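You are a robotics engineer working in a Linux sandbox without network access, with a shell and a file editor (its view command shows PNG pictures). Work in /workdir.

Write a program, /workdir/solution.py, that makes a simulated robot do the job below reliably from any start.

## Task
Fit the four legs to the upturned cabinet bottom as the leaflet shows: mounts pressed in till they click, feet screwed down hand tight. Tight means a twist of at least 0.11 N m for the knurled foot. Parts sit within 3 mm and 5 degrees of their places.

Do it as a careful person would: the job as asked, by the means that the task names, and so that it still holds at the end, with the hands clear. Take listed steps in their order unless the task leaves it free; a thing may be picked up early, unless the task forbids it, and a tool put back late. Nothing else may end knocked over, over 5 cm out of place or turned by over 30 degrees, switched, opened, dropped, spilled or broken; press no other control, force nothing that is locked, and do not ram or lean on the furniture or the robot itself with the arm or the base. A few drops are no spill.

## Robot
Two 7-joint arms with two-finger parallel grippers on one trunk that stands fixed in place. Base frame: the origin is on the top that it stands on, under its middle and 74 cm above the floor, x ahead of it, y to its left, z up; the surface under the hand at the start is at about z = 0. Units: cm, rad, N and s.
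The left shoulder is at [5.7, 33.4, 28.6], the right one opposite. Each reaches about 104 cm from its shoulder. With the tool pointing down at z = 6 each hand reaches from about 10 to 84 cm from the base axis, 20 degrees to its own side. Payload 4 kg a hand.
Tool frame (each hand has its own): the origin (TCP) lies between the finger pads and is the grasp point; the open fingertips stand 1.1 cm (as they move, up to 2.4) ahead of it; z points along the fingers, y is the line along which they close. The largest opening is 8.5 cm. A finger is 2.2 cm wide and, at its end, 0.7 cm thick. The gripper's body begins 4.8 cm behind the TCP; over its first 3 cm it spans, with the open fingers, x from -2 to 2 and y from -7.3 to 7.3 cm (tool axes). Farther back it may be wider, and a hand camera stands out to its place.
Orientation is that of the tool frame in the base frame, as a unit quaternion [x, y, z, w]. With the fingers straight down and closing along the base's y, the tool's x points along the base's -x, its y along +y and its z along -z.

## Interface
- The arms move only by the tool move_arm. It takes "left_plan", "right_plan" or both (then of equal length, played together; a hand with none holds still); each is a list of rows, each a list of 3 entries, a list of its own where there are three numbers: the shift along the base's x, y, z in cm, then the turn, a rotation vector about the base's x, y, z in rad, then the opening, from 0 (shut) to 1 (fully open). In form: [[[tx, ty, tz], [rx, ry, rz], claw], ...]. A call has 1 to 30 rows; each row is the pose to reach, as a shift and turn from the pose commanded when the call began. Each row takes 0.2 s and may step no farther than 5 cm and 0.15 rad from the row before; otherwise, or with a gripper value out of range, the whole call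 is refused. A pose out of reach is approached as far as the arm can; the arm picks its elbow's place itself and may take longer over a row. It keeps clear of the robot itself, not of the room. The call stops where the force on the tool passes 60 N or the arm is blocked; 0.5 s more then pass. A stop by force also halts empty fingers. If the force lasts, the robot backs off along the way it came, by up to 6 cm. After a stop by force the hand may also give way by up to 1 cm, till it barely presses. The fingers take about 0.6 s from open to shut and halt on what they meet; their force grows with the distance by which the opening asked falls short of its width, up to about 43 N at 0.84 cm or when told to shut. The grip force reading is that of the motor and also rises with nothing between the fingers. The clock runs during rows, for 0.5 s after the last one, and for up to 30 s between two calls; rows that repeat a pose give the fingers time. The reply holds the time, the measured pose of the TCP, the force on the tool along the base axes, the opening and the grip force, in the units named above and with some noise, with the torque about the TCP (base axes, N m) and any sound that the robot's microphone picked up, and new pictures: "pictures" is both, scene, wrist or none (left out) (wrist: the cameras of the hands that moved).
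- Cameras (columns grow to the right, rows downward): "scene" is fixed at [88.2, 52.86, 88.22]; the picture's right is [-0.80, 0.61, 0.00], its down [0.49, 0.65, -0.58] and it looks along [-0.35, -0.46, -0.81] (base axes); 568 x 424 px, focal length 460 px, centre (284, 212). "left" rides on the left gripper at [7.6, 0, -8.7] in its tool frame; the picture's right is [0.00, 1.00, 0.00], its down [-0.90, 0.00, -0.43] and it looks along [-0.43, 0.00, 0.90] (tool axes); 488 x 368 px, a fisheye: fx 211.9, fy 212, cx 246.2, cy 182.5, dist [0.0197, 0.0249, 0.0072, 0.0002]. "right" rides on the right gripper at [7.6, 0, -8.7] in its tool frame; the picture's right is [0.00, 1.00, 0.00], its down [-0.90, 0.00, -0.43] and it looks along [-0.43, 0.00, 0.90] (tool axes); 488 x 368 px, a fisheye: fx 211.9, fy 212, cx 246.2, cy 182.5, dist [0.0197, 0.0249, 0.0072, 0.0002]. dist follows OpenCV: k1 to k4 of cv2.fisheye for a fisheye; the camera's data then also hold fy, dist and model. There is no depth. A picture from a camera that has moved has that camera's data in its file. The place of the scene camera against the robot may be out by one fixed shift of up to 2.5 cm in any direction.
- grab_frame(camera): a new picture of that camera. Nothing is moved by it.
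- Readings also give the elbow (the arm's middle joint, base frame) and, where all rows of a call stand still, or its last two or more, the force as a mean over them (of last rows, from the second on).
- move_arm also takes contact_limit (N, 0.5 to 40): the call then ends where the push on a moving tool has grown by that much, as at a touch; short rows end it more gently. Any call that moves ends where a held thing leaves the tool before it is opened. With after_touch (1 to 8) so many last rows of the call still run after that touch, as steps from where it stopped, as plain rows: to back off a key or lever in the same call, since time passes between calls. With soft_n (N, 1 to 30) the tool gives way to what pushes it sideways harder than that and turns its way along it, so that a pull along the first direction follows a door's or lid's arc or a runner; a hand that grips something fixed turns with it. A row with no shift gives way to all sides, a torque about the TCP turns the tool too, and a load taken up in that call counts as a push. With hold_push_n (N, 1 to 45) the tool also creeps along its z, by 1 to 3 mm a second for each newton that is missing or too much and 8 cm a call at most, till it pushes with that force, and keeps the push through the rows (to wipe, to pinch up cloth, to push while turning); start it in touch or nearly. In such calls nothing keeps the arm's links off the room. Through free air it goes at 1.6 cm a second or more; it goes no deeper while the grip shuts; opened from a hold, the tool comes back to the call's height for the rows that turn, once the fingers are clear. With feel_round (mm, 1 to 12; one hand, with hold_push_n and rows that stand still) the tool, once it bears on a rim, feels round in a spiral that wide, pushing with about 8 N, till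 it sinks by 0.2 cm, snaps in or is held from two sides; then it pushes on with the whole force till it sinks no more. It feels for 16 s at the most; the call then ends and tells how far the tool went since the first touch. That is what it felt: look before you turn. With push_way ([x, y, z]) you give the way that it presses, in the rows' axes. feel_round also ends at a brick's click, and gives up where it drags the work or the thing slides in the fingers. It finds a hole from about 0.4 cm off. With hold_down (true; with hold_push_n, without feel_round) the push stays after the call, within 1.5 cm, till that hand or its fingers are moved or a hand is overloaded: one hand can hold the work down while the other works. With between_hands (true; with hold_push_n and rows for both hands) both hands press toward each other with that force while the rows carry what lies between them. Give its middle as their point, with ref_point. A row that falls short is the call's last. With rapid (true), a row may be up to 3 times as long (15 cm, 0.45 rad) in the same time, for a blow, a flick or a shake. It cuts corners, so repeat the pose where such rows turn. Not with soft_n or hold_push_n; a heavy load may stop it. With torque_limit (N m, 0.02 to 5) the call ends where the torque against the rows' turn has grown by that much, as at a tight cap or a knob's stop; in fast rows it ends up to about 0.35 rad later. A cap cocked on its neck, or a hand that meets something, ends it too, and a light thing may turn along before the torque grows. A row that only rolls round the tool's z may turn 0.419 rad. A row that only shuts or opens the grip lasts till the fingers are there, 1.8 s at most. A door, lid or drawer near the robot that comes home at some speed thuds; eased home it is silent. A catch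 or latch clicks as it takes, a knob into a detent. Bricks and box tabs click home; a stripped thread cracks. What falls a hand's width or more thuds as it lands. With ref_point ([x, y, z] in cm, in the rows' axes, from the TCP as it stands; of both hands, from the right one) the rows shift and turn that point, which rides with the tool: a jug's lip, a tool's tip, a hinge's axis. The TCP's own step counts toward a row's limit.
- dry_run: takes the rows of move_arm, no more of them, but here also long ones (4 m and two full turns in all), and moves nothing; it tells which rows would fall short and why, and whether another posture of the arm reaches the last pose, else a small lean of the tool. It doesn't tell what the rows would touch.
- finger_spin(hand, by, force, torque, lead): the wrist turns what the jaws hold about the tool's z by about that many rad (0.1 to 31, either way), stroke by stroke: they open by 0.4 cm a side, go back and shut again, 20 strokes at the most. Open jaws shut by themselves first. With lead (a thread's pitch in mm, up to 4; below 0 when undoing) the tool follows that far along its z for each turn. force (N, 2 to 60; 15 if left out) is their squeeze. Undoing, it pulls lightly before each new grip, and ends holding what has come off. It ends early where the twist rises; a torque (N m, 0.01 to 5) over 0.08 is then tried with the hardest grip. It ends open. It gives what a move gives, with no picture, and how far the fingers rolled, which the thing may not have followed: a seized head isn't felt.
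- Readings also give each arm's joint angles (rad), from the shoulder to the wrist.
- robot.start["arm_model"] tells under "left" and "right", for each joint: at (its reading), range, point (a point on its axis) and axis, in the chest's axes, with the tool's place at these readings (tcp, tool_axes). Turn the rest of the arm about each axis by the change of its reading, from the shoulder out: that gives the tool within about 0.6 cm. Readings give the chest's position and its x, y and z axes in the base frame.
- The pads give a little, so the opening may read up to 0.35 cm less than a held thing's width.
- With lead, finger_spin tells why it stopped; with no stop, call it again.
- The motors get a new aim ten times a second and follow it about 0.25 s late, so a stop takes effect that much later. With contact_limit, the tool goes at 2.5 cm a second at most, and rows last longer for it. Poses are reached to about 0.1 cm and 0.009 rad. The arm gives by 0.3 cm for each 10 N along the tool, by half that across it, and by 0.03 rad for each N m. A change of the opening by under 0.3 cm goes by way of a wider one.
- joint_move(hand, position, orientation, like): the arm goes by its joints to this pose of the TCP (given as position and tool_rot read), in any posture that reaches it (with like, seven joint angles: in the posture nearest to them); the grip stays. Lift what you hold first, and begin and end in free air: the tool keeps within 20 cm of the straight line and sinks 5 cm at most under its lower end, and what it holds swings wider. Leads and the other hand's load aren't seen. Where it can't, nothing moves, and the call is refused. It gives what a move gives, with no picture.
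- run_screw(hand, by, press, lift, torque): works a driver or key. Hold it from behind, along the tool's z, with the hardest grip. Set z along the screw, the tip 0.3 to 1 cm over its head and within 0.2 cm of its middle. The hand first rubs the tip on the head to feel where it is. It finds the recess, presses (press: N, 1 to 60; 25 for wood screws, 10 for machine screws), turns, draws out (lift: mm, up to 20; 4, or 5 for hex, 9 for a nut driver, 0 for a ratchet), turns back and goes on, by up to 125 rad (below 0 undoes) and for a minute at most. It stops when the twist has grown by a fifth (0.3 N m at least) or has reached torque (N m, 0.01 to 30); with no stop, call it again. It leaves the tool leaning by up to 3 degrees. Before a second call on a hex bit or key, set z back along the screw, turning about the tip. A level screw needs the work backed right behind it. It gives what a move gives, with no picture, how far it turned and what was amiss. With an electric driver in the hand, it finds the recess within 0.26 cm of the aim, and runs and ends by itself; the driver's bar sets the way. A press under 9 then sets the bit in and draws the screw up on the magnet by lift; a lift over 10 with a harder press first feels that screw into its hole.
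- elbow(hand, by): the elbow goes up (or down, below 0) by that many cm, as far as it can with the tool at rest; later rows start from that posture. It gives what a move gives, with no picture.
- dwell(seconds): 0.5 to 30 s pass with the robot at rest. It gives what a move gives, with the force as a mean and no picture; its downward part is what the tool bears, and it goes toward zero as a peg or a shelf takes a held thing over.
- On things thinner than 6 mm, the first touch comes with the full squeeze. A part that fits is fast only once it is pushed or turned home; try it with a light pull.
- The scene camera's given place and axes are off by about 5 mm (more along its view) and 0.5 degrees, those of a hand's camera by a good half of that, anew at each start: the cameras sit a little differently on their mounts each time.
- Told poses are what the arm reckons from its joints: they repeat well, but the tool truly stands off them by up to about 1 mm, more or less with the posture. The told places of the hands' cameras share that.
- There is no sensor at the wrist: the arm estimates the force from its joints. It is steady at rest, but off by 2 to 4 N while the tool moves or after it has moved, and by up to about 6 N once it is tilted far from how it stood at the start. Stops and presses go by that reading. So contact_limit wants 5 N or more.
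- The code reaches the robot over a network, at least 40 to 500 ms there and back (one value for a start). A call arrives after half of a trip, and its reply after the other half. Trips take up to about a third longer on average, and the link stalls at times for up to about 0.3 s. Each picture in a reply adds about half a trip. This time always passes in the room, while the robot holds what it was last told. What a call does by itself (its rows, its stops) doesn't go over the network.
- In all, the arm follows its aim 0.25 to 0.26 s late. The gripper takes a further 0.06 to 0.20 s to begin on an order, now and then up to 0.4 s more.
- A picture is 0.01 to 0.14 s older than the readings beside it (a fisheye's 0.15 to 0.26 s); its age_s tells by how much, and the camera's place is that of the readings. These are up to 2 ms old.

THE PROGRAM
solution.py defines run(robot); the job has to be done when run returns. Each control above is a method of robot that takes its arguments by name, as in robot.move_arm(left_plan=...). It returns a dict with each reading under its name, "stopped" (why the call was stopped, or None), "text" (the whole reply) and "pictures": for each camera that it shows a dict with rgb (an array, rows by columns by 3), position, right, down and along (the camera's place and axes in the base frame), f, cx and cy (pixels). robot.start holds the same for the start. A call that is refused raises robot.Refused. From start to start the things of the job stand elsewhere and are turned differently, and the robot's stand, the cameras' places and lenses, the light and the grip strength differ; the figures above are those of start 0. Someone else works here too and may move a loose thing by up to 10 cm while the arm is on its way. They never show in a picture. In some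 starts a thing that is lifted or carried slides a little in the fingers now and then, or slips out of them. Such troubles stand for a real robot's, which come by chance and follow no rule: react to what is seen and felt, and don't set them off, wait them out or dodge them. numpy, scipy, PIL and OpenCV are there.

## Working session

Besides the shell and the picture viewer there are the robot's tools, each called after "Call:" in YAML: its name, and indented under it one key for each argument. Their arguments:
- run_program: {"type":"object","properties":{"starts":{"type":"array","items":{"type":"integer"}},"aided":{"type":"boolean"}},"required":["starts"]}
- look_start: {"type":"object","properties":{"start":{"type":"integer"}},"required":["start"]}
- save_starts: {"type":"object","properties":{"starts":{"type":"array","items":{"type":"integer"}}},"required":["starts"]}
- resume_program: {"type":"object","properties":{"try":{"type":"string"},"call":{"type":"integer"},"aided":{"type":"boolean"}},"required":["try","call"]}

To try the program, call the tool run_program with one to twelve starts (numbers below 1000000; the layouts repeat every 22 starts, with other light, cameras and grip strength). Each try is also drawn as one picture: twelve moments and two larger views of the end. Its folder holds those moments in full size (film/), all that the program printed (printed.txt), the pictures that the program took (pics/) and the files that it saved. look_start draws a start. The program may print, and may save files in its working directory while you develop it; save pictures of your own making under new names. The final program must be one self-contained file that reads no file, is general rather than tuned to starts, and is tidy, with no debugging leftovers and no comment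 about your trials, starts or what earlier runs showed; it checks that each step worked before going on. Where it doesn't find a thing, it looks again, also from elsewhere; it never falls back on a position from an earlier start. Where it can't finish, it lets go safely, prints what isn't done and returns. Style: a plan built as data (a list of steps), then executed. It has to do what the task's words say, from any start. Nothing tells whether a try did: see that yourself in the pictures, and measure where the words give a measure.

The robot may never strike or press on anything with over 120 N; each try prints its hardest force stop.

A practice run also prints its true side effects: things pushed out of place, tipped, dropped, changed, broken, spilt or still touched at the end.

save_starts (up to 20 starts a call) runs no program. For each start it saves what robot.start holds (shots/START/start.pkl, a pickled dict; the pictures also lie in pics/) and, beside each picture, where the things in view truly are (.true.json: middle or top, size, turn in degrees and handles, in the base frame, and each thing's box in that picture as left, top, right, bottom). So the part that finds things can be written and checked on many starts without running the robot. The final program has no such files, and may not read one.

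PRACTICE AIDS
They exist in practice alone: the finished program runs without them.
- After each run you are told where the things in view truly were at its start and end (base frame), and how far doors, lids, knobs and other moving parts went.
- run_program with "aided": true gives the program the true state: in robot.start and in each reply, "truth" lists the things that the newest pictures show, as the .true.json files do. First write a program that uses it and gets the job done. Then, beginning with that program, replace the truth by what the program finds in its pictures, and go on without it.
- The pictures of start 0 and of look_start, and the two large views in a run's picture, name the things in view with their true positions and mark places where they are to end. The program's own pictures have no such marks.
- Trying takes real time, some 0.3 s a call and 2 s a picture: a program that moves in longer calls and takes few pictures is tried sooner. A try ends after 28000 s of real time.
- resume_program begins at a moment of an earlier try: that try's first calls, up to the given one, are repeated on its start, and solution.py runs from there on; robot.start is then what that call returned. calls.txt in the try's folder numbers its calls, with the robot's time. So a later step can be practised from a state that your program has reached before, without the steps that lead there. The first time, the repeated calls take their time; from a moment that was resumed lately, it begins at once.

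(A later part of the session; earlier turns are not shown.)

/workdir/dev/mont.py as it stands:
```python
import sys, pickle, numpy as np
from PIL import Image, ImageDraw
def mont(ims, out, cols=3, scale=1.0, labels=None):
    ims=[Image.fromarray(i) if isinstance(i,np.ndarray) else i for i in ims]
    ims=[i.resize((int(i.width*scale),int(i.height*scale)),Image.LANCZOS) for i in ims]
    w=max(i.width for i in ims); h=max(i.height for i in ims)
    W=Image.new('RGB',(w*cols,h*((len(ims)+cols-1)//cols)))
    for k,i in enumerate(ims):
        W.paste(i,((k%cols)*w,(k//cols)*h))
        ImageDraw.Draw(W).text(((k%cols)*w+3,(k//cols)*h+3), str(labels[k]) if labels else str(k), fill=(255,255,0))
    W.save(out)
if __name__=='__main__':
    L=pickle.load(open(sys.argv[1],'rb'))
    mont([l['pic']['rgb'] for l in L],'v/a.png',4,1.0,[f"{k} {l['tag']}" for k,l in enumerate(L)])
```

```bash
cd /workdir && cat src/6_bench.py src/5_hand.py
```

```text
# ---------------------------------------------------------------- the bench as it is known, and ways across it

CRUISE = 11.0           # the least height for an empty hand that crosses the bench: over any standing leg
SKIM = PANEL_TOP + 2.5  # and for a carried part: low, so that it does not fall far if it slips
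STAND_OFF = 5.0         # how far behind the grip the hand has a last look
FINGER_ROOM = 1.6       # how much wider than a part the fingers open
MAX_PITCH = 0.45        # a part that is held farther off its axis is stood up and taken anew
STAND_SPOTS = [(0, 0), (7, 0), (0, -8), (0, 8), (-5, 0)]
BELOW = {LEG: MOUNT, FOOT: LEG}


class Bench:
    def __init__(self):
        self.panel = pose([52, 0, PANEL_TOP])   # the middle of the work space, until the panel has been seen
        self.board = None
        self.leaflet = None
        self.loose = []
        self.fitted = {}    # (kind, station) to the part's pose in the panel's axes

    def station(self, number):
        return self.panel @ pose(lifted(STATIONS[number], 0), rot_z(math.pi / 2))

    def fitted_part(self, kind, number):
        return Part(kind, self.panel @ self.fitted[kind, number])

    def parts(self, without=()):
        return ([part for part in self.loose if part not in without]
                + [self.fitted_part(*key) for key in self.fitted if key not in without])

    def missing(self):
        """Whether some part is neither fitted nor surely found."""
        kinds = [kind for kind, _ in self.fitted] + [part.kind for part in self.loose if part.quality > SURE]
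        return any(kinds.count(kind) < len(STATIONS) for kind in KINDS)

    def scenery(self):
        """Pose and shape of what stands on the bench besides the job."""
        things = [(pose(), post) for post in ARM_POSTS]
        if self.board is not None:
            things += [(self.board, prism) for prism in TRAY]
        if self.leaflet is not None:
            things.append((self.leaflet @ LEAFLET_AXES, LEAFLET))
        return things

    def scenery_gap(self, points):
        return np.min([prism.gap(apply(np.linalg.inv(frame), points)) for frame, prism in self.scenery()], 0)

    def solids(self, without=(), scenery=True):
        solids = [(self.panel, Prism(PANEL_OUTLINE, -1.8, 0))] + (self.scenery() if scenery else [])
        if self.board is not None:
            solids += [(self.board, prism) for prism in BOARD]
        solids += [(part.frame, prism) for part in self.parts(without) for prism in part.kind.prisms]
        return [(np.linalg.inv(frame), prism, apply(frame, prism.corners)) for frame, prism in solids]

    def can_rest(self, part):
        """Whether a further part may lie so: on something, and not in the bench, the scenery or another part."""
        middle, skin = part.frame[:3, 3], apply(part.frame, part.kind.skin)
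        cores = apply(part.frame, [prism.corners.mean(0) for prism in part.kind.prisms])
        rivals = [other for other in self.parts() if other.kind is not BELOW.get(part.kind)]
        return (skin[:, 2].min() > -0.6 and self.scenery_gap(middle) > -0.5
                and room(self.solids(scenery=False), skin) < 0.7
                and all(distance(other.frame, part.frame) > 2.5 for other in self.parts())
                and all(other.gap(skin).min() > -0.7 and other.gap(cores).min() > 0 for other in rivals))

    def base(self, kind, number):
        """The pose of what takes a part at a station: the pair of holes, the mount or the leg."""
        return self.station(number) if kind is MOUNT else self.fitted_part(BELOW[kind], number).frame

    def stands(self, hold, most_lean):
        """Poses in which a held part can be left on the middle of the panel, each with a cost.

        The more upright the better; one that lies is best taken up again from the side, where the arms have room."""
        kind, result = hold.kind, []
        leans = [(lean, 0) for lean in kind.rests] + list(kind.tips)
        leans = sorted({(sign * x, sign * y) for x, y in leans for sign in (1, -1) if x + y < most_lean})
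        pads_level = rot_z(0 if kind is MOUNT else -math.atan2(hold.frame[1, 1], hold.frame[1, 0]))
        for lean, yaw in itertools.product(leans, np.arange(12) * math.pi / 6):
            axes = rot_z(yaw) @ rot([*lean, 0]) @ pads_level
            cost = math.hypot(*lean)
            if cost > 1:
                cost += abs(axes[0, 2 if cost < 3 else 0])
            result += [(self.panel @ pose([x, y, kind.height(axes)], axes), cost) for x, y in STAND_SPOTS]
        return result


def seats(kind, base, lift=0.0):
    """The poses in which a part is home on its base, or lifted above that."""
    return [base @ pose((kind.seat + lift) * UP) @ turn for turn in kind.turns()]


def room(solids, points):
    """The least gap between the points and the solids, as far as it is under 2 cm."""
    least = 2.0
    low, high = points.min(0), points.max(0)
    for inverse, prism, corners in solids:
        near, far = corners.min(0) - 2, corners.max(0) + 2
        if (near < high).all() and (far > low).all():
            close = points[((points > near) & (points < far)).all(1)]
            least = min(least, prism.gap(apply(inverse, close)).min(initial=2.0))
    return least


def body_points(width, load=None):
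    points = hand_points(round(width, 1))
    return np.vstack([points, apply(load.frame, load.kind.skin)]) if load else points


def arm_room(hand, solids, tools, body, wanted=0.0):
    """The least gap round hand, load and forearm at these poses, or the first one that is less than wanted."""
    least = 2.0
    for tool in tools:
        elbow = hand.elbow(tool)
        if elbow is None:
            return -9.0
        forearm = np.linspace(hand.wrist(tool), elbow, 12)
        forearm = (forearm[:, None] + 6 * np.vstack([np.eye(3), -np.eye(3)])).reshape(-1, 3)
        least = min(least, room(solids, apply(tool, body)), room(solids, forearm))
        if least < wanted:
            break
    return least


def find_route(hand, bench, start, goal, width, load=None):
    """Stops that lead up, across and down to the goal, clear of everything; None if there are none.

    An empty hand goes over what is in the way; a part is rather carried round it."""
    body, solids, middle = body_points(width, load), bench.solids(), bench.panel[0, 3]
    lowest, rises = max(start[2, 3], goal[2, 3]), (0, 3, 6, 10, 15, 21)
    start_in, goal_in = (shifted(frame, [middle - frame[0, 3], 0, 0]) for frame in (start, goal))
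    ways = [[], [start_in], [goal_in], [start_in, goal_in]]
    if level_distance(start, goal) > 12:
        lowest = max(lowest, (SKIM if load else CRUISE) - min((body @ frame[2, :3]).min() for frame in (start, goal)))
        if load:
            rises = (0, 1, 2, 3, 4.5) + rises[2:]
            asides = [shifted(start, step) for radius in (5, 10, 16) for step in lifted(circle(radius, 8), 0)]
            asides = [aside for aside in asides if level_distance(aside, goal) < level_distance(start, goal) + 2
                      and abs(aside[0, 3] - middle) < max(abs(start[0, 3] - middle), 12) + 0.1]
            ways += [[aside] for aside in asides]
            ways += [[aside, shifted(aside, [middle - aside[0, 3], 0, 0]), goal_in] for aside in asides[:8]]
    for z in lowest + np.array(rises):
        def raised(frame):
            return shifted(frame, (z - frame[2, 3]) * UP)

        if arm_room(hand, solids, hand.path([raised(goal), goal], 2.5), body) < 0.15:
            return None
        for way in ways:
            stops = [raised(frame) for frame in (start, *way, goal)]
            if arm_room(hand, solids, hand.path(stops, 2.0 if load else 3.0, 0.25)[1:-2], body, 1.5) >= 1.5:
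                return [stop for stop in stops if min(distance(stop, start), distance(stop, goal)) > 0.01] + [goal]
    return None


def drawings_in(hand, bench, width):
    """First stops by which an outstretched arm, which can't rise where it is, comes nearer to its shoulder."""
    inward = hand.shoulder - hand.wrist(hand.tool)
    if np.linalg.norm(inward) < hand.upper_arm + hand.forearm - 8:
        return []
    body, solids = body_points(width, hand.load), bench.solids()
    leads = [[shifted(hand.tool, rise * UP), shifted(hand.tool, rise * UP + way * unit(inward * [1, 1, 0]))]
             for way in (8, 14) for rise in (0.5, 2, 4)]
    clear = [lead for lead in leads if all(room(solids, apply(tool, body)) > 0.8 for tool in hand.path(lead, 2.0))]
    return clear[::max(1, len(clear) - 1)]


def placings(hand, solids, homes, load):
    """Of the homes (pose and cost) for the load, those that the hand can serve, the cheapest first."""
    options = []
    for home, cost in homes:
        tool = load.tool_at(home)
        lean = angle_between(tool[:3, 2], -UP)
        if lean < 1.6 and hand.elbow(tool) is not None and hand.roll(tool) < hand.ROLL_RANGE:
            options.append((cost + 0.3 * lean + 0.05 * hand.roll(tool) ** 2, home, tool))
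    for _, home, tool in sorted(options, key=lambda option: option[0]):
        leaving, coming = [tool, backed(tool, STAND_OFF)], [shifted(tool, z * UP) for z in (1, 4, 8)]
        if (arm_room(hand, solids, [tool], body_points(load.width)) > 0.25
                and arm_room(hand, solids, leaving, body_points(load.width + FINGER_ROOM)) > 0.4
                and arm_room(hand, solids, coming, body_points(load.width, load)) > 0.4):
            yield home, tool


def deliveries(hand, bench, load, number):
    """Ways to bring a load to its station: a pose over the bare panel, stops to beside the seat, a pose over it."""
    kind = load.kind
    poised = [(seat, 0) for seat in seats(kind, bench.base(kind, number), kind.entry)]
    for home, tool in placings(hand, bench.solids([(BELOW.get(kind), number)]), poised, load):
        ahead = unit(tool[:3, 0] * [1, 1, 0])
        beside = shifted(tool, 3 * UP - 6.5 * ahead)
        low = shifted(tool, (bench.panel - home)[:3, 3] * [1, 1, 0] - 3.25 * ahead)
        low[2, 3] += SKIM + 0.5 - apply(home, kind.corners)[:, 2].min()
        middle = next((middle for middle in (shifted(low, rise * UP) for rise in range(0, 12, 2))
                       if arm_room(hand, bench.solids(), [middle], body_points(load.width, load)) > 1.7), None)
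        if middle is not None and max(hand.roll(middle), hand.roll(beside)) < hand.ROLL_RANGE:
            onward = find_route(hand, bench, middle, beside, load.width, load)
            if onward:
                yield middle, onward, tool


def hold_options(hand, solids, part, most_pitch):
    """The holds on a loose part that leave room all round, the best first."""
    options = []
    for hold in holds(part.kind):
        tool = hold.tool_at(part.frame)
        lean, slant = angle_between(tool[:3, 2], -UP), abs(tool[2, 1])
        if hold.pitch < most_pitch and lean < 1.15 and slant < 0.65:
            roll = hand.roll(tool)
            strain = 0.3 * lean + 0.3 * slant + 0.015 * roll ** 2 + (roll > hand.ROLL_RANGE)
            options.append((hold.cost + strain, hold, tool))
    ready = []
    for cost, hold, tool in sorted(options, key=lambda option: option[0]):
        while ready and ready[0][0] <= cost:
            yield ready.pop(0)[1]
        coming = [backed(tool, back) for back in (0, STAND_OFF / 2, STAND_OFF)]
        gap = arm_room(hand, solids, coming, body_points(hold.width + FINGER_ROOM))
        if gap > 0.2:
            leaving = [shifted(tool, z * UP) for z in (0.2, 3, 7, 11)]
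            gap = min(gap, arm_room(hand, solids, leaving, body_points(hold.width)))
        if gap > 0.2:
            ready = sorted(ready + [(cost + 0.4 * max(0, 1.2 - gap) ** 2, hold)], key=lambda option: option[0])
    for _, hold in ready:
        yield hold


def hold_plans(hands, bench, part, number):
    """Ways to take a part, the best first: the hand, the hold, and stands for it (None: straight to the station)."""
    def direct(hand):
        for hold in hold_options(hand, around, part, MAX_PITCH):
            if any(deliveries(hand, bench, hold, number)):
                yield hand, hold, None

    def by_stand(hand, most_lean):
        for hold in hold_options(hand, around, part, math.inf):
            stands = bench.stands(hold, most_lean)
            if any(placings(hand, around, stands, hold)):
                yield hand, hold, stands

    around, lean = bench.solids([part]), tilt(part.frame)
    aside, station_aside = (frame[1, 3] - bench.panel[1, 3] for frame in (part.frame, bench.station(number)))
    hands = sorted(hands, key=lambda hand: -hand.side * (aside + station_aside))
    near = [hand for hand in hands if hand.side * aside > -18]
    for group in (near, [hand for hand in hands if hand not in near]):
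        ways = [direct(hand) for hand in group]
        ways += [by_stand(hand, most) for most in (max(0.1, lean - 0.4), lean + 0.4) for hand in group]
        for way in ways:
            yield from itertools.islice(way, 25)


# ---------------------------------------------------------------- the hands

class Trouble(Exception):
    """Something went wrong that another look and another go may mend."""


class Hand:
    ROLL_RANGE = 2.7                                        # of the wrist, either way, that plans may use
    USUAL_POSTURE = [-0.3, 0.2, -0.3, 1.55, 0.1, 1.5, 0.0]

    def __init__(self, robot, name, side):
        self.robot, self.name, self.side = robot, name, side
        model = robot.start['arm_model'][name]
        chain = np.array([model['point'][k] for k in (1, 3, 5)] + [model['tcp']])
        self.shoulder = chain[0] + robot.start['chest position']
        self.upper_arm, self.forearm, self.hand_length = np.linalg.norm(np.diff(chain, axis=0), axis=1)
        self.mounting = np.zeros(6)     # the camera's true place against its told one
        self.claw = 1.0
        self.load = None                # the hold on a part, if there is one
        self.latched = None             # whether a mount was last heard to snap in or to pop out
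        self.read(robot.start)

    def read(self, reply):
        self.reply = reply
        axes = Rotation.from_quat(reply[self.name + '_tool_rot']).as_matrix()
        self.tool = pose(reply[self.name + '_position'], axes)
        self.width = reply[self.name + '_opening']
        self.joints = reply[self.name + '_joint angles']
        self.twist = reply[self.name + '_moment'][2]
        for sound in re.findall('snap|pop', ' '.join(re.findall('heard:.*', reply['text']))):
            self.latched = sound == 'snap'
        return reply

    def wrist(self, tool):
        return apply(tool, -self.hand_length * UP)

    def elbow(self, tool):
        """Roughly where the elbow is with the tool at this pose; None if the arm can't get there."""
        wrist = self.wrist(tool)
        span = np.linalg.norm(wrist - self.shoulder)
        if not 26 < span < self.upper_arm + self.forearm - 0.9:
            return None
        way = (wrist - self.shoulder) / span
        along = (span ** 2 + self.upper_arm ** 2 - self.forearm ** 2) / (2 * span)
        elbow = self.shoulder + along * way + math.sqrt(self.upper_arm ** 2 - along ** 2) * unit(UP - way[2] * way)
        return elbow if angle_between(wrist - elbow, tool[:3, 2]) < 2.02 else None

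    def easy_turn(self, tool):
        """The turn about the vertical at which the wrist is in the middle of its range there."""
        x, y, _ = self.wrist(tool) - self.shoulder
        return self.side * (math.pi - 0.3) + math.atan2(y, max(x, 30))

    def upright(self, position):
        """The tool's pose there with the fingers down and the wrist at ease."""
        return pose(position, rot_z(self.easy_turn(pose(position, DOWN))) @ DOWN)

    def split(self, tool, near=None):
        """An orientation as a lean from straight down and a turn about the vertical."""
        near = self.easy_turn(tool) if near is None else near
        lean = unit(np.cross(-UP, tool[:3, 2])) * angle_between(-UP, tool[:3, 2])
        return lean, near + wrap(heading(rot(-lean) @ tool[:3, :3] @ DOWN) - near)

    def roll(self, tool):
        return abs(self.split(tool)[1] - self.easy_turn(tool))

    def is_wound_up(self):
        """Whether the shoulder or the wrist has gone over into a posture that reaches less."""
        return abs(self.joints[0]) > 1.65 or abs(self.joints[4]) > 2.0 or self.joints[5] < 0

    def unwind(self):
        """Go by the joints to the usual posture for the present pose, unless the robot finds no way."""
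        with contextlib.suppress(self.robot.Refused):
            self.read(self.robot.joint_move(hand=self.name, position=self.reply[self.name + '_position'],
                                            orientation=self.reply[self.name + '_tool_rot'], like=self.USUAL_POSTURE))

    def path(self, stops, step=4.0, swing=0.13):
        """Poses in small steps from the first stop through the others, with the wrist kept off its ends."""
        poses = []
        wound = self.side * self.joints[6] if stops[0] is self.tool else 0
        lean, turn = self.split(stops[0], self.easy_turn(stops[0]) - wound)
        for start, goal in zip(stops, stops[1:]):
            new_lean, new_turn = self.split(goal, turn)
            if abs(new_turn - turn) > 0.3 or level_distance(start, goal) > 8:
                new_turn = self.split(goal)[1]
            count = max(1, math.ceil(max(distance(start, goal) / step,
                                         (np.linalg.norm(new_lean - lean) + abs(new_turn - turn)) / swing)))
            for t in np.arange(1, count + 1) / count:
                poses.append(pose((1 - t) * start[:3, 3] + t * goal[:3, 3],
                                  rot((1 - t) * lean + t * new_lean) @ rot_z((1 - t) * turn + t * new_turn) @ DOWN))
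            poses.append(goal)
            lean, turn = new_lean, new_turn
        return poses

    def rows(self, poses):
        """The poses as a plan for this hand, whose turns run on past half a circle without a jump."""
        rows, turn = [], np.zeros(3)
        for frame in poses:
            short = rotvec(frame[:3, :3] @ self.tool[:3, :3].T)
            long = short - 2 * math.pi * unit(short)
            turn = short if np.linalg.norm(short - turn) < np.linalg.norm(long - turn) else long
            rows.append([(frame[:3, 3] - self.tool[:3, 3]).tolist(), turn.tolist(), self.claw])
        return {self.name + '_plan': rows}

    def can_go(self, stops):
        try:
            return 'fall short' not in self.robot.dry_run(**self.rows(self.path([self.tool, *stops], 30, 0.9)))['text']
        except self.robot.Refused:
            return False

    def play(self, poses, **options):
        """Run through the poses in one call, and tell why it stopped early, if it did."""
        stopped = self.read(self.robot.move_arm(**self.rows(poses), **options))['stopped']
        self.check_load()
        return stopped

    def check_load(self):
        if self.load and self.width < self.load.width - 1.2:
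            name, self.load = self.load.kind.name, None
            raise Trouble(f'the {name} slipped out of the {self.name} hand')

    def move(self, *stops, step=None):
        """Go through the stops in free air, more gently with a load."""
        poses = self.path([self.tool, *stops], step or (2.0 if self.load else 4.0))
        for first in range(0, len(poses), 30):
            stopped = self.play(poses[first:first + 30])
            if stopped:
                raise Trouble(f'the {self.name} arm was stopped: {stopped}')
        if distance(self.tool, stops[-1]) > 1.0:
            raise Trouble(f'the {self.name} arm fell short')

    def settle(self, goal):
        """Take up the last millimetre to the goal."""
        for _ in range(3):
            self.move(goal)
            if distance(self.tool, goal) < 0.04 and turn_between(self.tool, goal) < 0.005:
                break

    def feel(self, goal, force, step=0.5):
        """Go slowly toward the goal, and tell whether something was touched on the way."""
        step = max(step, distance(self.tool, goal) / 28)
        return bool(self.play(self.path([self.tool, goal], step), contact_limit=force))

    def set_fingers(self, width):
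        self.claw = min(1.0, width / FULL_OPENING)
        self.play([self.tool] * 3)

    def still_holds(self):
        try:
            self.set_fingers(0)
        except Trouble:
            return False
        return True

    def look(self):
        self.play([self.tool], pictures='wrist')
        return View(self.reply['pictures'][self.name], self.tool, round(self.width, 1), self.mounting)
```

```bash
cd /workdir && cat dev/hook.py && cat dev/t5.py && cat dev/t22.py && cat dev/sum.sh && cat mk.sh
```

```text
# ======== development hook (not part of the final program)
import pickle, time, traceback
np.set_printoptions(precision=2, suppress=True, linewidth=200)
_LOG = open('log.txt', 'w'); _VIEWS = []; _Q = []; _S = dict(clock=0, truth=[], n=0)
_NAMES = {'mount': 'leg mount', 'leg': 'cabinet leg', 'foot': 'knurled foot'}
def _say(*a): print('%6.1f #%d' % (_S['clock'], _S['n']), *a, file=_LOG, flush=True)
class _Proxy:
    def __init__(s, r): s.r = r; s.start = r.start; s.Refused = r.Refused
    def __getattr__(s, name):
        def call(**kw):
            r = getattr(s.r, name)(**kw); _S['n'] += 1
            if r.get('truth'): _S['truth'] = r['truth']
            _S['clock'] = r.get('clock', _S['clock'])
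            extra = [l[:230] for l in r['text'].split('\n') if not l.startswith(('left_', 'right_', 'chest', 'clock', 'left joints', 'right joints', 'every row', 'pictures', 'left:', 'right:')) and l.strip()]
            h = kw.get('hand') or ('left' if 'left_plan' in kw else 'right')
            opts = {k: v for k, v in kw.items() if not k.endswith('_plan') and k != 'pictures'}
            if name != 'dry_run': _Q.append((_S['n'], h, r[h + '_position'], r[h + '_tool_rot'], r[h + '_joint angles'], r[h + '_elbow']))
            if name == 'dry_run':
                if extra: _say('    dry', [extra[0].replace('(1 is at the shoulder)', '').replace('hand would fall short', '')[:150]], 'q', [q for q in _Q if q[1] == h][-1:] and [q for q in _Q if q[1] == h][-1][4])
            elif extra or opts or r['stopped']: _say('    ', name, opts, r[h + '_position'], 'F', r[h + '_wrist_force'], 'Mz', r[h + '_moment'][2], 'op', r[h + '_opening'], extra)
            for k, p in (r.get('pictures') or {}).items(): _S['pic'] = p; _S['hand'] = k
            return r
        return call
def _err(kind, f):
    T = [t for t in _S['truth'] if t['name'] == _NAMES[kind.name]]
    s = '%s %s yaw %.1f tilt %.1f' % (kind.name, f[:3, 3], math.degrees(heading(f)), math.degrees(tilt(f)))
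    if not T: return s
    t = min(T, key=lambda t: np.linalg.norm(f[:3, 3] - t['centre']))
    return s + ' | err %s yaw %.1f tilt %.1f' % (f[:3, 3] - t['centre'], math.degrees(wrap(heading(f) - math.radians(t['yaw']), 2 * math.pi / (kind.symmetry or 1e4))), math.degrees(tilt(f)) - t['tilt'])
def _wrap(cls, name, after=None, before=None):
    f = getattr(cls, name)
    def g(*a, **k):
        if before: before(*a, **k)
        r = f(*a, **k)
        if after: after(r, *a, **k)
        return r
    setattr(cls, name, g)
def _looked(v, hand):
    v.n = len(_VIEWS)
    _VIEWS.append(dict(pic={**_S['pic'], 'rgb': cv2.imencode('.png', _S['pic']['rgb'])[1]}, tool=hand.tool, width=hand.width, hand=hand.name, mounting=hand.mounting, truth=_S['truth'], call=_S['n'],
                       load=hand.load and (hand.load.kind.name, hand.load.frame.copy()), parts=[(p.kind.name, p.frame) for p in _S['job'].bench.parts()]))
_wrap(Hand, 'look', _looked)
_wrap(Job, '__init__', lambda r, job, robot: _S.update(job=job))
def _stock(r, job, views, low, high, **k):
    full = high[0] - low[0] > 30
    _say('STOCK' if full else 'closer', 'views', views and (views[0].n, views[-1].n), 'panel', job.bench.panel[:3, 3], 'leaflet', job.bench.leaflet[:2, 3], 'spots', np.array(r)[:, :2].round().tolist() if r else 0)
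    for p in job.bench.loose:
        if np.all((low < p.frame[:2, 3]) & (p.frame[:2, 3] < high)): _say('    st', _err(p.kind, p.frame), 'q %.2f' % p.quality)
_wrap(Job, 'take_stock', _stock)
_wrap(Job, 'reach_for', lambda r, job, kind, n: _say('PICK', r[0].name, n, 'direct' if r[3] is None else 'via stand', _err(kind, r[1].frame)))
_wrap(Job, 'pick', lambda r, job, hand, part, grip: _say('  picked lean %.0f turn %.1f' % (np.degrees(np.linalg.norm(hand.split(hand.tool)[0])), hand.split(hand.tool)[1]), 'op', hand.width, 'load', hand.load.frame[:3, 3], 'pitch %.0f' % np.degrees(hand.load.pitch), 'q', hand.joints))
_refine = refine
def refine(*a, **k):
    p = _refine(*a, **k); _S['q'] = p.quality; _S['fit'] = p; return p
_polish = polish
def polish(*a, **k):
    p = _polish(*a, **k); _S['q'] = p.quality; return p
def _moved(hand):
    d = np.linalg.inv(_S['before']) @ hand.load.frame
    return 'moved %.2f %s' % (np.linalg.norm(d[:3, 3]), np.degrees(rotvec(d[:3, :3])).round())
_wrap(Job, 'measure_load', lambda r, job, hand, view, **k: _say('  v%d load' % view.n, _moved(hand), 'op', hand.width, 'q %.2f' % _S['q'], _err(hand.load.kind, view.tool @ hand.load.frame)),
      lambda job, hand, view, **k: _S.update(before=hand.load.frame.copy()))
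_wrap(Job, 'measure_base', lambda r, job, kind, n, view: _say('  v%d base' % view.n, 'q %.2f' % _S['q'], _err(BELOW[kind], r) if kind in BELOW else (r[:3, 3], round(math.degrees(heading(r)), 1))))
_wrap(Job, 'press_in', lambda r, job, hand, seat: _say('  PRESSED' if r else '  MISSED', hand.load.kind.name, 'proud %.2f' % ((hand.tool @ hand.load.frame)[2, 3] - seat[2, 3]), hand.latched))
_wrap(Job, 'see_fitted', lambda r, job, hand, kind, n: _say('  INPLACE', r is not None, 'q %.2f' % _S['q'], *(() if r is None else ('off', r[:3, 3] - job.bench.fitted_part(kind, n).frame[:3, 3], _err(kind, r)))))
_wrap(Hand, 'unwind', lambda r, hand: _say('UNWOUND', hand.name, hand.joints), lambda hand: _say('UNWIND', hand.name, hand.joints))
_wrap(Job, 'carry_to_station', lambda r, job, hand, n: r or _say('NOCARRY', hand.name, hand.joints))
_attempt = attempt
def attempt(job, name, calls):
    def guard(action):
        def g(*a):
            try: action(*a)
            except Trouble: raise
            except Exception: _say('CRASH'); traceback.print_exc(file=_LOG); raise
        return g
    return _attempt(job, name, [(guard(c[0]), *c[1:]) for c in calls])
_find_leaflet = find_leaflet
def find_leaflet(*a):
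    r = _find_leaflet(*a); _say('leaflet q %.2f' % r[1]); return r
_find_panel = find_panel
def find_panel(*a):
    r = _find_panel(*a); _say('panel q %.2f' % r[1], r[0][:3, 3], '%.1f' % math.degrees(heading(r[0]))); return r
_wrap(Job, 'tighten', lambda r, job, hand: _say('  TWIST %.2f' % r, hand.latched))
for _n in ('put_down', 'screw_down', 'recover', 'survey', 'latch_again'): _wrap(Job, _n, None, lambda *a, _n=_n, **k: _say(_n.upper()))
_ti = Trouble.__init__
Trouble.__init__ = lambda s, text: (_ti(s, text), _say('TROUBLE', text, 'q %.2f' % _S.get('q', 0), 'v%d' % (len(_VIEWS) - 1)))[0]
_run = run
def run(robot):
    t = time.time()
    try: _run(_Proxy(robot))
    except Exception: traceback.print_exc(file=_LOG); raise
    finally:
        _say('END real %.0f cpu %.0f' % (time.time() - t, time.process_time()))
        pickle.dump(_VIEWS, open('views.pkl', 'wb')); pickle.dump(_Q, open('joints.pkl', 'wb'))
_wrap(Hand, 'move', None, lambda hand, *stops, **k: hand.load and level_distance(hand.tool, stops[-1]) > 8 and _say('  CARRY', hand.load.kind.name, [np.round([*(s @ hand.load.frame)[:2, 3], apply(s @ hand.load.frame, hand.load.kind.corners)[:, 2].min()], 1).tolist() for s in (hand.tool, *stops)]))
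exec(open('/workdir/dev/off.py').read())
import re, collections
def bench_of(run, vi=-1, n=12):
    V = pickle.load(open(run + '/views.pkl', 'rb'))
    line = [l for l in open(run + '/log.txt') if 'STOCK' in l][0]
    p = [float(x) for x in re.search(r'panel \[([^\]]*)\]', line).group(1).split()]
    l = [float(x) for x in re.search(r'leaflet \[([^\]]*)\]', line).group(1).split()]
    job = Job(Fake(n)); b = job.bench
    b.panel = pose(p); b.board = shifted(b.panel, -PANEL_TOP * UP); b.leaflet = pose([*l, 0])
    for k, f in V[vi]['parts']:
        st = [i for i in range(4) if np.linalg.norm((b.station(i) - f)[:2, 3]) < 1]
        if st: b.fitted[KIND[k], st[0]] = np.linalg.inv(b.panel) @ f
        else: b.loose.append(Part(KIND[k], f, 0.9))
    return job, b
if __name__ == '__main__':
  for run in ('runs/016_start106', 'runs/016_start112', 'runs/016_start113'):
    job, b = bench_of(run)
    part = [p for p in b.loose if tilt(p.frame) > 0.8][0]
    print(run, part.kind.name, part.frame[:3, 3], part.frame[:3, 2], b.leaflet[:2, 3], len(b.fitted))
    h = job.hand_for(part.frame[:3, 3]); around = b.solids([part])
    why = collections.Counter()
    for grip, pitch, cost in grips(part.kind):
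        tool = part.frame @ grip
        lean = angle_between(tool[:3, 2], -UP)
        if lean < 1.15 and abs(tool[2, 1]) < 0.65:
            g1 = arm_room(h, around, [backed(tool, back) for back in (0, 2.5, STAND_OFF)], body_points(part.kind.width + FINGER_ROOM))
            g2 = arm_room(h, around, [shifted(tool, z * UP) for z in (0, 3, 7, 11)], body_points(part.kind.width))
            ok = None
            if g1 > .2 and g2 > .2 and h.off_middle(tool) < 2.7: ok = any(placings(h, around, b.stands(part.kind, 0.1), Part(part.kind, np.linalg.inv(grip))))
            why[round(np.degrees(pitch)), 'reach' if min(g1, g2) < -8 else 'hit' if min(g1, g2) < .2 else 'turn' if h.off_middle(tool) > 2.7 else ok] += 1
    print(sorted(why.items(), key=str))
__name__ = 'x'
exec(open('/workdir/dev/t5.py').read())
run = 'runs/030_start408'
job, b = bench_of(run, 43)
hand = job.hands[1]
n, h, p, q, j, e = [r for r in pickle.load(open(run + '/joints.pkl', 'rb')) if r[0] == 204][0]
hand.tool = pose(p, Rotation.from_quat(q).as_matrix()); hand.joints = j
part = min(b.loose, key=lambda p: distance(p.frame, hand.tool))
h2, hold, stands = next(hold_plans(job.hands, b, part, 0)); b.loose.remove(part); print(hold.pitch, h2.name)
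for middle, onward, tool in deliveries(hand, b, hold, 0):
    stops = find_route(hand, b, hand.tool, middle, hold.width, hold)
    P = hand.path([hand.tool, *stops, *onward, tool], 30, 0.9)
    turn = hand.split(hand.tool, hand.easy_turn(hand.tool) - j[6])[1]
    for i, f in enumerate(P):
        lean, turn = hand.split(f, turn); print(i + 1, f[:3, 3], lean, '%.2f pred q7 %.2f' % (turn, hand.easy_turn(f) - turn))
    print()
#!/bin/bash
# short digest of a batch
for d in runs/$1_*; do echo "== $d $(tail -1 $d/log.txt | sed 's/ \+/ /g') | strokes $(grep -c TWIST $d/log.txt)"; grep -E "TROUBLE|CRASH|NOCARRY|UNWOUND|MISSED|INPLACE False|heard: (pop|thud|crack)|LATCH|via stand|moved ([1-9]|0\.[6-9])" $d/log.txt | sed 's/ \+/ /g' | cut -c1-${2:-150} | awk '{k=$3" "$4" "$5" "$6" "$7" "$8; if (k!=p) print; p=k}'; done
#!/bin/bash
cd /workdir; cat src/[0-9]_*.py > solution.py
[ "$1" = final ] || cat dev/hook.py >> solution.py
[ -n "$2" ] && cat "$2" >> solution.py
python -m py_compile solution.py && wc -l solution.py
```

```bash
cd /workdir && grep -n -E "PICK|TROUBLE|closer|STOCK|  st |PUT_DOWN|picked|SURVEY" runs/032_start414/log.txt | sed 's/ \+/ /g' | cut -c1-200 | awk 'NR>=28 && NR<=110'; cat dev/off.py
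```

```text
62: 368.3 #200 st foot [38.51 40.94 2.83] yaw 68.5 tilt 0.9 | err [ 0.11 -0.06 -0.07] yaw -0.0 tilt 0.9 q 0.93
63: 368.3 #200 st foot [45.73 24.26 2.85] yaw 37.4 tilt 0.8 | err [ 0.13 -0.04 -0.05] yaw 0.0 tilt 0.8 q 0.89
64: 368.3 #200 st foot [ 29.07 -34.21 2. ] yaw 1.4 tilt 1.0 | err [ 0.07 -0.01 -0. ] yaw -0.0 tilt 1.0 q 0.91
65: 368.3 #200 st leg [23.24 22.92 1.44] yaw -87.8 tilt 90.0 | err [ 0.04 -0.08 -0.16] yaw 0.2 tilt 0.0 q 0.92
66: 399.2 #204 PICK right 3 direct mount [ 62.47 -52.1 1.8 ] yaw 107.1 tilt 29.2 | err [ 0.07 -0.1 -0.1 ] yaw 0.1 tilt 0.2
69: 409.0 #209 picked lean 21 turn -2.8 op 4.03 load [0.15 0. 2.36] pitch 8 q [-0.476, 0.742, -0.005, 1.641, -0.513, 0.543, 1.19]
77: 447.1 #226 PICK left 0 direct leg [67.68 9.39 4.16] yaw 66.8 tilt 0.3 | err [ 0.08 -0.01 -0.14] yaw -0.2 tilt 0.3
80: 456.9 #231 picked lean 8 turn 0.9 op 3.29 load [0.28 0. 3.33] pitch 8 q [0.319, 1.0, -0.302, 0.908, 0.417, 1.25, 1.616]
89: 490.7 #248 PICK left 1 direct leg [53.89 40.96 4.99] yaw 145.0 tilt 0.1 | err [ 0.09 -0.04 -0.21] yaw -1.0 tilt 0.1
92: 500.4 #253 picked lean 0 turn 2.8 op 3.29 load [-0. 0. 3.35] pitch 0 q [-0.134, 0.609, 0.054, 1.639, -0.045, 0.895, 0.559]
101: 534.4 #269 PICK left 2 via stand leg [23.24 22.92 1.44] yaw -87.8 tilt 90.0 | err [ 0.04 -0.08 -0.16] yaw 0.2 tilt 0.0
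104: 544.3 #274 picked lean 45 turn 0.1 op 3.32 load [ 0.71 -0. 2.56] pitch 135 q [-0.222, 0.963, -0.707, 1.918, 0.269, 1.192, 2.426]
105: 544.3 #274 PUT_DOWN
109: 590.9 #297 closer views (65, 68) panel [48.12 -2.03 2.63] leaflet [18.22 -3.43] spots [[40.0, -13.0], [41.0, -12.0]]
110: 590.9 #297 st leg [ 47.55 -10.06 4.43] yaw -0.0 tilt 90.7 | err [0.05 0.04 0.03] yaw -0.0 tilt 0.7 q 0.89
111: 612.6 #300 PICK right 2 via stand leg [ 47.55 -10.06 4.43] yaw -0.0 tilt 90.7 | err [0.05 0.04 0.03] yaw -0.0 tilt 0.7
114: 622.6 #305 picked lean 54 turn -1.5 op 3.41 load [1.15 0. 2.98] pitch 35 q [-0.112, 0.826, 0.03, 2.002, -1.288, 1.028, 2.864]
115: 622.6 #305 PUT_DOWN
120: 660.6 #326 closer views (71, 74) panel [48.12 -2.03 2.63] leaflet [18.22 -3.43] spots [[40.0, 6.0]]
121: 660.6 #326 st leg [43.17 -1.99 6.94] yaw 61.6 tilt 0.1 | err [-0.03 0.01 -0.06] yaw 0.6 tilt 0.1 q 0.87
122: 691.0 #328 PICK right 2 via stand leg [43.17 -1.99 6.94] yaw 61.6 tilt 0.1 | err [-0.03 0.01 -0.06] yaw 0.6 tilt 0.1
125: 700.9 #333 picked lean 0 turn -2.3 op 3.29 load [ 0. -0. 3.35] pitch 0 q [1.075, 0.632, 0.609, 1.635, -0.412, 1.011, 0.482]
126: 700.9 #333 PUT_DOWN
130: 740.4 #355 closer views (77, 80) panel [48.12 -2.03 2.63] leaflet [18.22 -3.43] spots [[41.0, 8.0]]
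131: 740.4 #355 st leg [48.24 5.98 6.83] yaw -13.9 tilt 0.0 | err [ 0.14 -0.02 -0.17] yaw 1.1 tilt 0.0 q 0.88
132: 769.1 #359 PICK right 2 via stand leg [48.24 5.98 6.83] yaw -13.9 tilt 0.0 | err [ 0.14 -0.02 -0.17] yaw 1.1 tilt 0.0
135: 779.1 #364 picked lean 0 turn -2.1 op 3.29 load [0. 0. 3.35] pitch 0 q [0.995, 0.794, 0.494, 1.278, -0.382, 1.159, 0.592]
136: 779.1 #364 PUT_DOWN
139: 818.0 #386 closer views (83, 86) panel [48.12 -2.03 2.63] leaflet [18.22 -3.43] spots [[41.0, 9.0]]
140: 818.0 #386 st leg [48.28 5.99 6.81] yaw 74.9 tilt 0.1 | err [ 0.08 -0.01 -0.19] yaw 0.9 tilt 0.1 q 0.87
141: 848.6 #390 PICK right 2 via stand leg [48.28 5.99 6.81] yaw 74.9 tilt 0.1 | err [ 0.08 -0.01 -0.19] yaw 0.9 tilt 0.1
144: 858.4 #395 picked lean 0 turn -2.1 op 3.29 load [ 0. -0. 3.35] pitch 0 q [1.009, 0.806, 0.525, 1.26, -0.401, 1.182, 0.583]
145: 858.4 #395 PUT_DOWN
148: 897.5 #417 closer views (89, 92) panel [48.12 -2.03 2.63] leaflet [18.22 -3.43] spots [[41.0, 8.0]]
149: 897.5 #417 st leg [48.26 6. 6.85] yaw -14.3 tilt 0.1 | err [ 0.16 -0. -0.15] yaw 0.7 tilt 0.1 q 0.87
150: 926.4 #421 PICK right 2 via stand leg [48.26 6. 6.85] yaw -14.3 tilt 0.1 | err [ 0.16 -0. -0.15] yaw 0.7 tilt 0.1
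153: 936.3 #426 picked lean 0 turn -2.1 op 3.29 load [0. 0. 3.35] pitch 0 q [1.011, 0.794, 0.513, 1.283, -0.391, 1.155, 0.583]
154: 936.3 #426 PUT_DOWN
157: 975.4 #448 closer views (95, 98) panel [48.12 -2.03 2.63] leaflet [18.22 -3.43] spots [[41.0, 9.0]]
158: 975.4 #448 st leg [48.3 6.04 6.84] yaw -14.1 tilt 0.1 | err [ 0.1 -0.06 -0.16] yaw 0.9 tilt 0.1 q 0.87
159: 975.4 #448 TROUBLE the leg does not come to lie so that it can be fitted q 0.26 v98
161: 975.4 #448 SURVEY
164:1071.0 #503 STOCK views (100, 115) panel [48.12 -2.03 2.63] leaflet [18.22 -3.43] spots [[26.0, -48.0], [43.0, -48.0], [48.0, -48.0], [12.0, -47.0], [40.0, -48.0], [14.0, -45.0], [10.0, 44.0], [30
165:1071.0 #503 st leg [46.3 41.09 4.98] yaw 124.8 tilt 0.1 | err [ 0.1 -0.01 -0.22] yaw -2.2 tilt 0.1 q 0.90
166:1071.0 #503 st foot [ 38.18 -42.87 2.95] yaw 3.9 tilt 0.8 | err [0.08 0.03 0.05] yaw 0.0 tilt 0.8 q 0.94
167:1071.0 #503 st foot [38.52 40.96 2.82] yaw 85.4 tilt 0.9 | err [ 0.12 -0.04 -0.08] yaw -0.0 tilt 0.9 q 0.94
168:1071.0 #503 st foot [45.72 24.29 2.84] yaw 56.9 tilt 0.7 | err [ 0.12 -0.01 -0.06] yaw -0.0 tilt 0.7 q 0.91
169:1071.0 #503 st foot [ 29.08 -34.18 2.01] yaw 1.4 tilt 1.1 | err [0.08 0.02 0.01] yaw 0.0 tilt 1.1 q 0.91
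170:1071.0 #503 st leg [48.3 6.03 6.78] yaw -13.8 tilt 0.2 | err [ 0.1 -0.07 -0.22] yaw 1.2 tilt 0.2 q 0.92
171:1100.7 #507 PICK right 2 direct leg [48.3 6.03 6.78] yaw -13.8 tilt 0.2 | err [ 0.1 -0.07 -0.22] yaw 1.2 tilt 0.2
174:1110.5 #512 picked lean 0 turn -2.1 op 3.29 load [0. 0. 3.35] pitch 0 q [0.721, 0.764, -0.051, 1.26, 0.049, 1.114, 0.298]
183:1139.7 #529 PICK left 3 direct leg [46.3 41.09 4.98] yaw 124.8 tilt 0.1 | err [ 0.1 -0.01 -0.22] yaw -2.2 tilt 0.1
186:1149.4 #534 picked lean 0 turn 3.0 op 3.32 load [-0. -0. 3.35] pitch 0 q [-0.784, 0.663, -0.888, 1.871, 0.644, 0.929, -0.234]
195:1187.4 #552 PICK right 0 direct foot [ 29.08 -34.18 2.01] yaw 1.4 tilt 1.1 | err [0.08 0.02 0.01] yaw 0.0 tilt 1.1
198:1197.4 #557 picked lean 7 turn -3.1 op 5.21 load [ 0.18 -0. 2.35] pitch 8 q [0.058, 0.353, 0.124, 2.391, -0.059, 0.517, 0.136]
232:1478.8 #648 PICK left 1 direct foot [45.72 24.29 2.84] yaw 56.9 tilt 0.7 | err [ 0.12 -0.01 -0.06] yaw -0.0 tilt 0.7
235:1488.5 #653 picked lean 0 turn 2.8 op 5.33 load [-0. -0. 2.36] pitch 0 q [-0.353, 0.71, -0.85, 1.927, 0.717, 0.838, -0.572]
269:1768.7 #744 PICK right 2 direct foot [ 38.18 -42.87 2.95] yaw 3.9 tilt 0.8 | err [0.08 0.03 0.05] yaw 0.0 tilt 0.8
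272:1779.3 #749 picked lean 1 turn -3.6 op 5.21 load [ 0. -0. 2.36] pitch 0 q [-0.134, 0.412, 0.225, 2.196, -0.19, 0.532, 0.049]
306:2061.4 #840 PICK left 3 direct foot [38.52 40.96 2.82] yaw 85.4 tilt 0.9 | err [ 0.12 -0.04 -0.08] yaw -0.0 tilt 0.9
309:2070.8 #845 picked lean 1 turn 3.1 op 5.27 load [-0. -0. 2.36] pitch 0 q [-0.314, 0.415, -0.077, 2.182, 0.038, 0.534, 0.29]
import glob, pickle, sys, time, os
sys.path.insert(0, '/workdir/dev')
from mont import mont
for f in sorted(glob.glob('/workdir/src/[0-9]_*.py')):
    exec(compile(open(f).read(), f, 'exec'))
np.set_printoptions(precision=2, suppress=True, linewidth=170)
KIND = {k.name: k for k in KINDS}
NAMES = {'leg mount': MOUNT, 'cabinet leg': LEG, 'knurled foot': FOOT}
class Fake:
    class Refused(Exception): pass
    def __init__(s, n=0): s.start = pickle.load(open(f'/workdir/shots/{n}/start.pkl', 'rb'))
def views_of(run):
    out = []
    for i, l in enumerate(pickle.load(open(run + '/views.pkl', 'rb'))):
        pic = dict(l['pic']); pic['rgb'] = cv2.imdecode(pic['rgb'], -1)
        v = View(pic, l['tool'], round(l['width'], 1), l['mounting']); v.rgb = pic['rgb']; v.log = l; v.n = i; v.hand = l['hand']
        out.append(v)
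    last = {v.hand: v.log['mounting'] for v in out}
    for v in out: v.mount(last[v.hand])
    return out
def overlay(view, parts, centre, half=45, scale=4):
    c = np.round(view.project(centre)).astype(int)
    M = np.array([[scale, 0, (half - c[0]) * scale], [0, scale, (half - c[1]) * scale]], float)
    im = cv2.warpAffine(view.rgb, M, (2 * half * scale,) * 2, flags=cv2.INTER_CUBIC)
    im = (255 * (im / 255.0) ** 0.7).astype(np.uint8)
    for k, f in parts:
        e = eye_in(f, view)
        for rows, col in ((k.silhouette(e), (0, 255, 0)), (k.seen_marks(e), (255, 0, 0))):
            for p in view.project(apply(f, rows[:, 0])):
                cv2.circle(im, tuple(np.round((M[:, :2] @ p + M[:, 2]) * 4).astype(int)), 4, col, -1, cv2.LINE_AA, 2)
    return im
```

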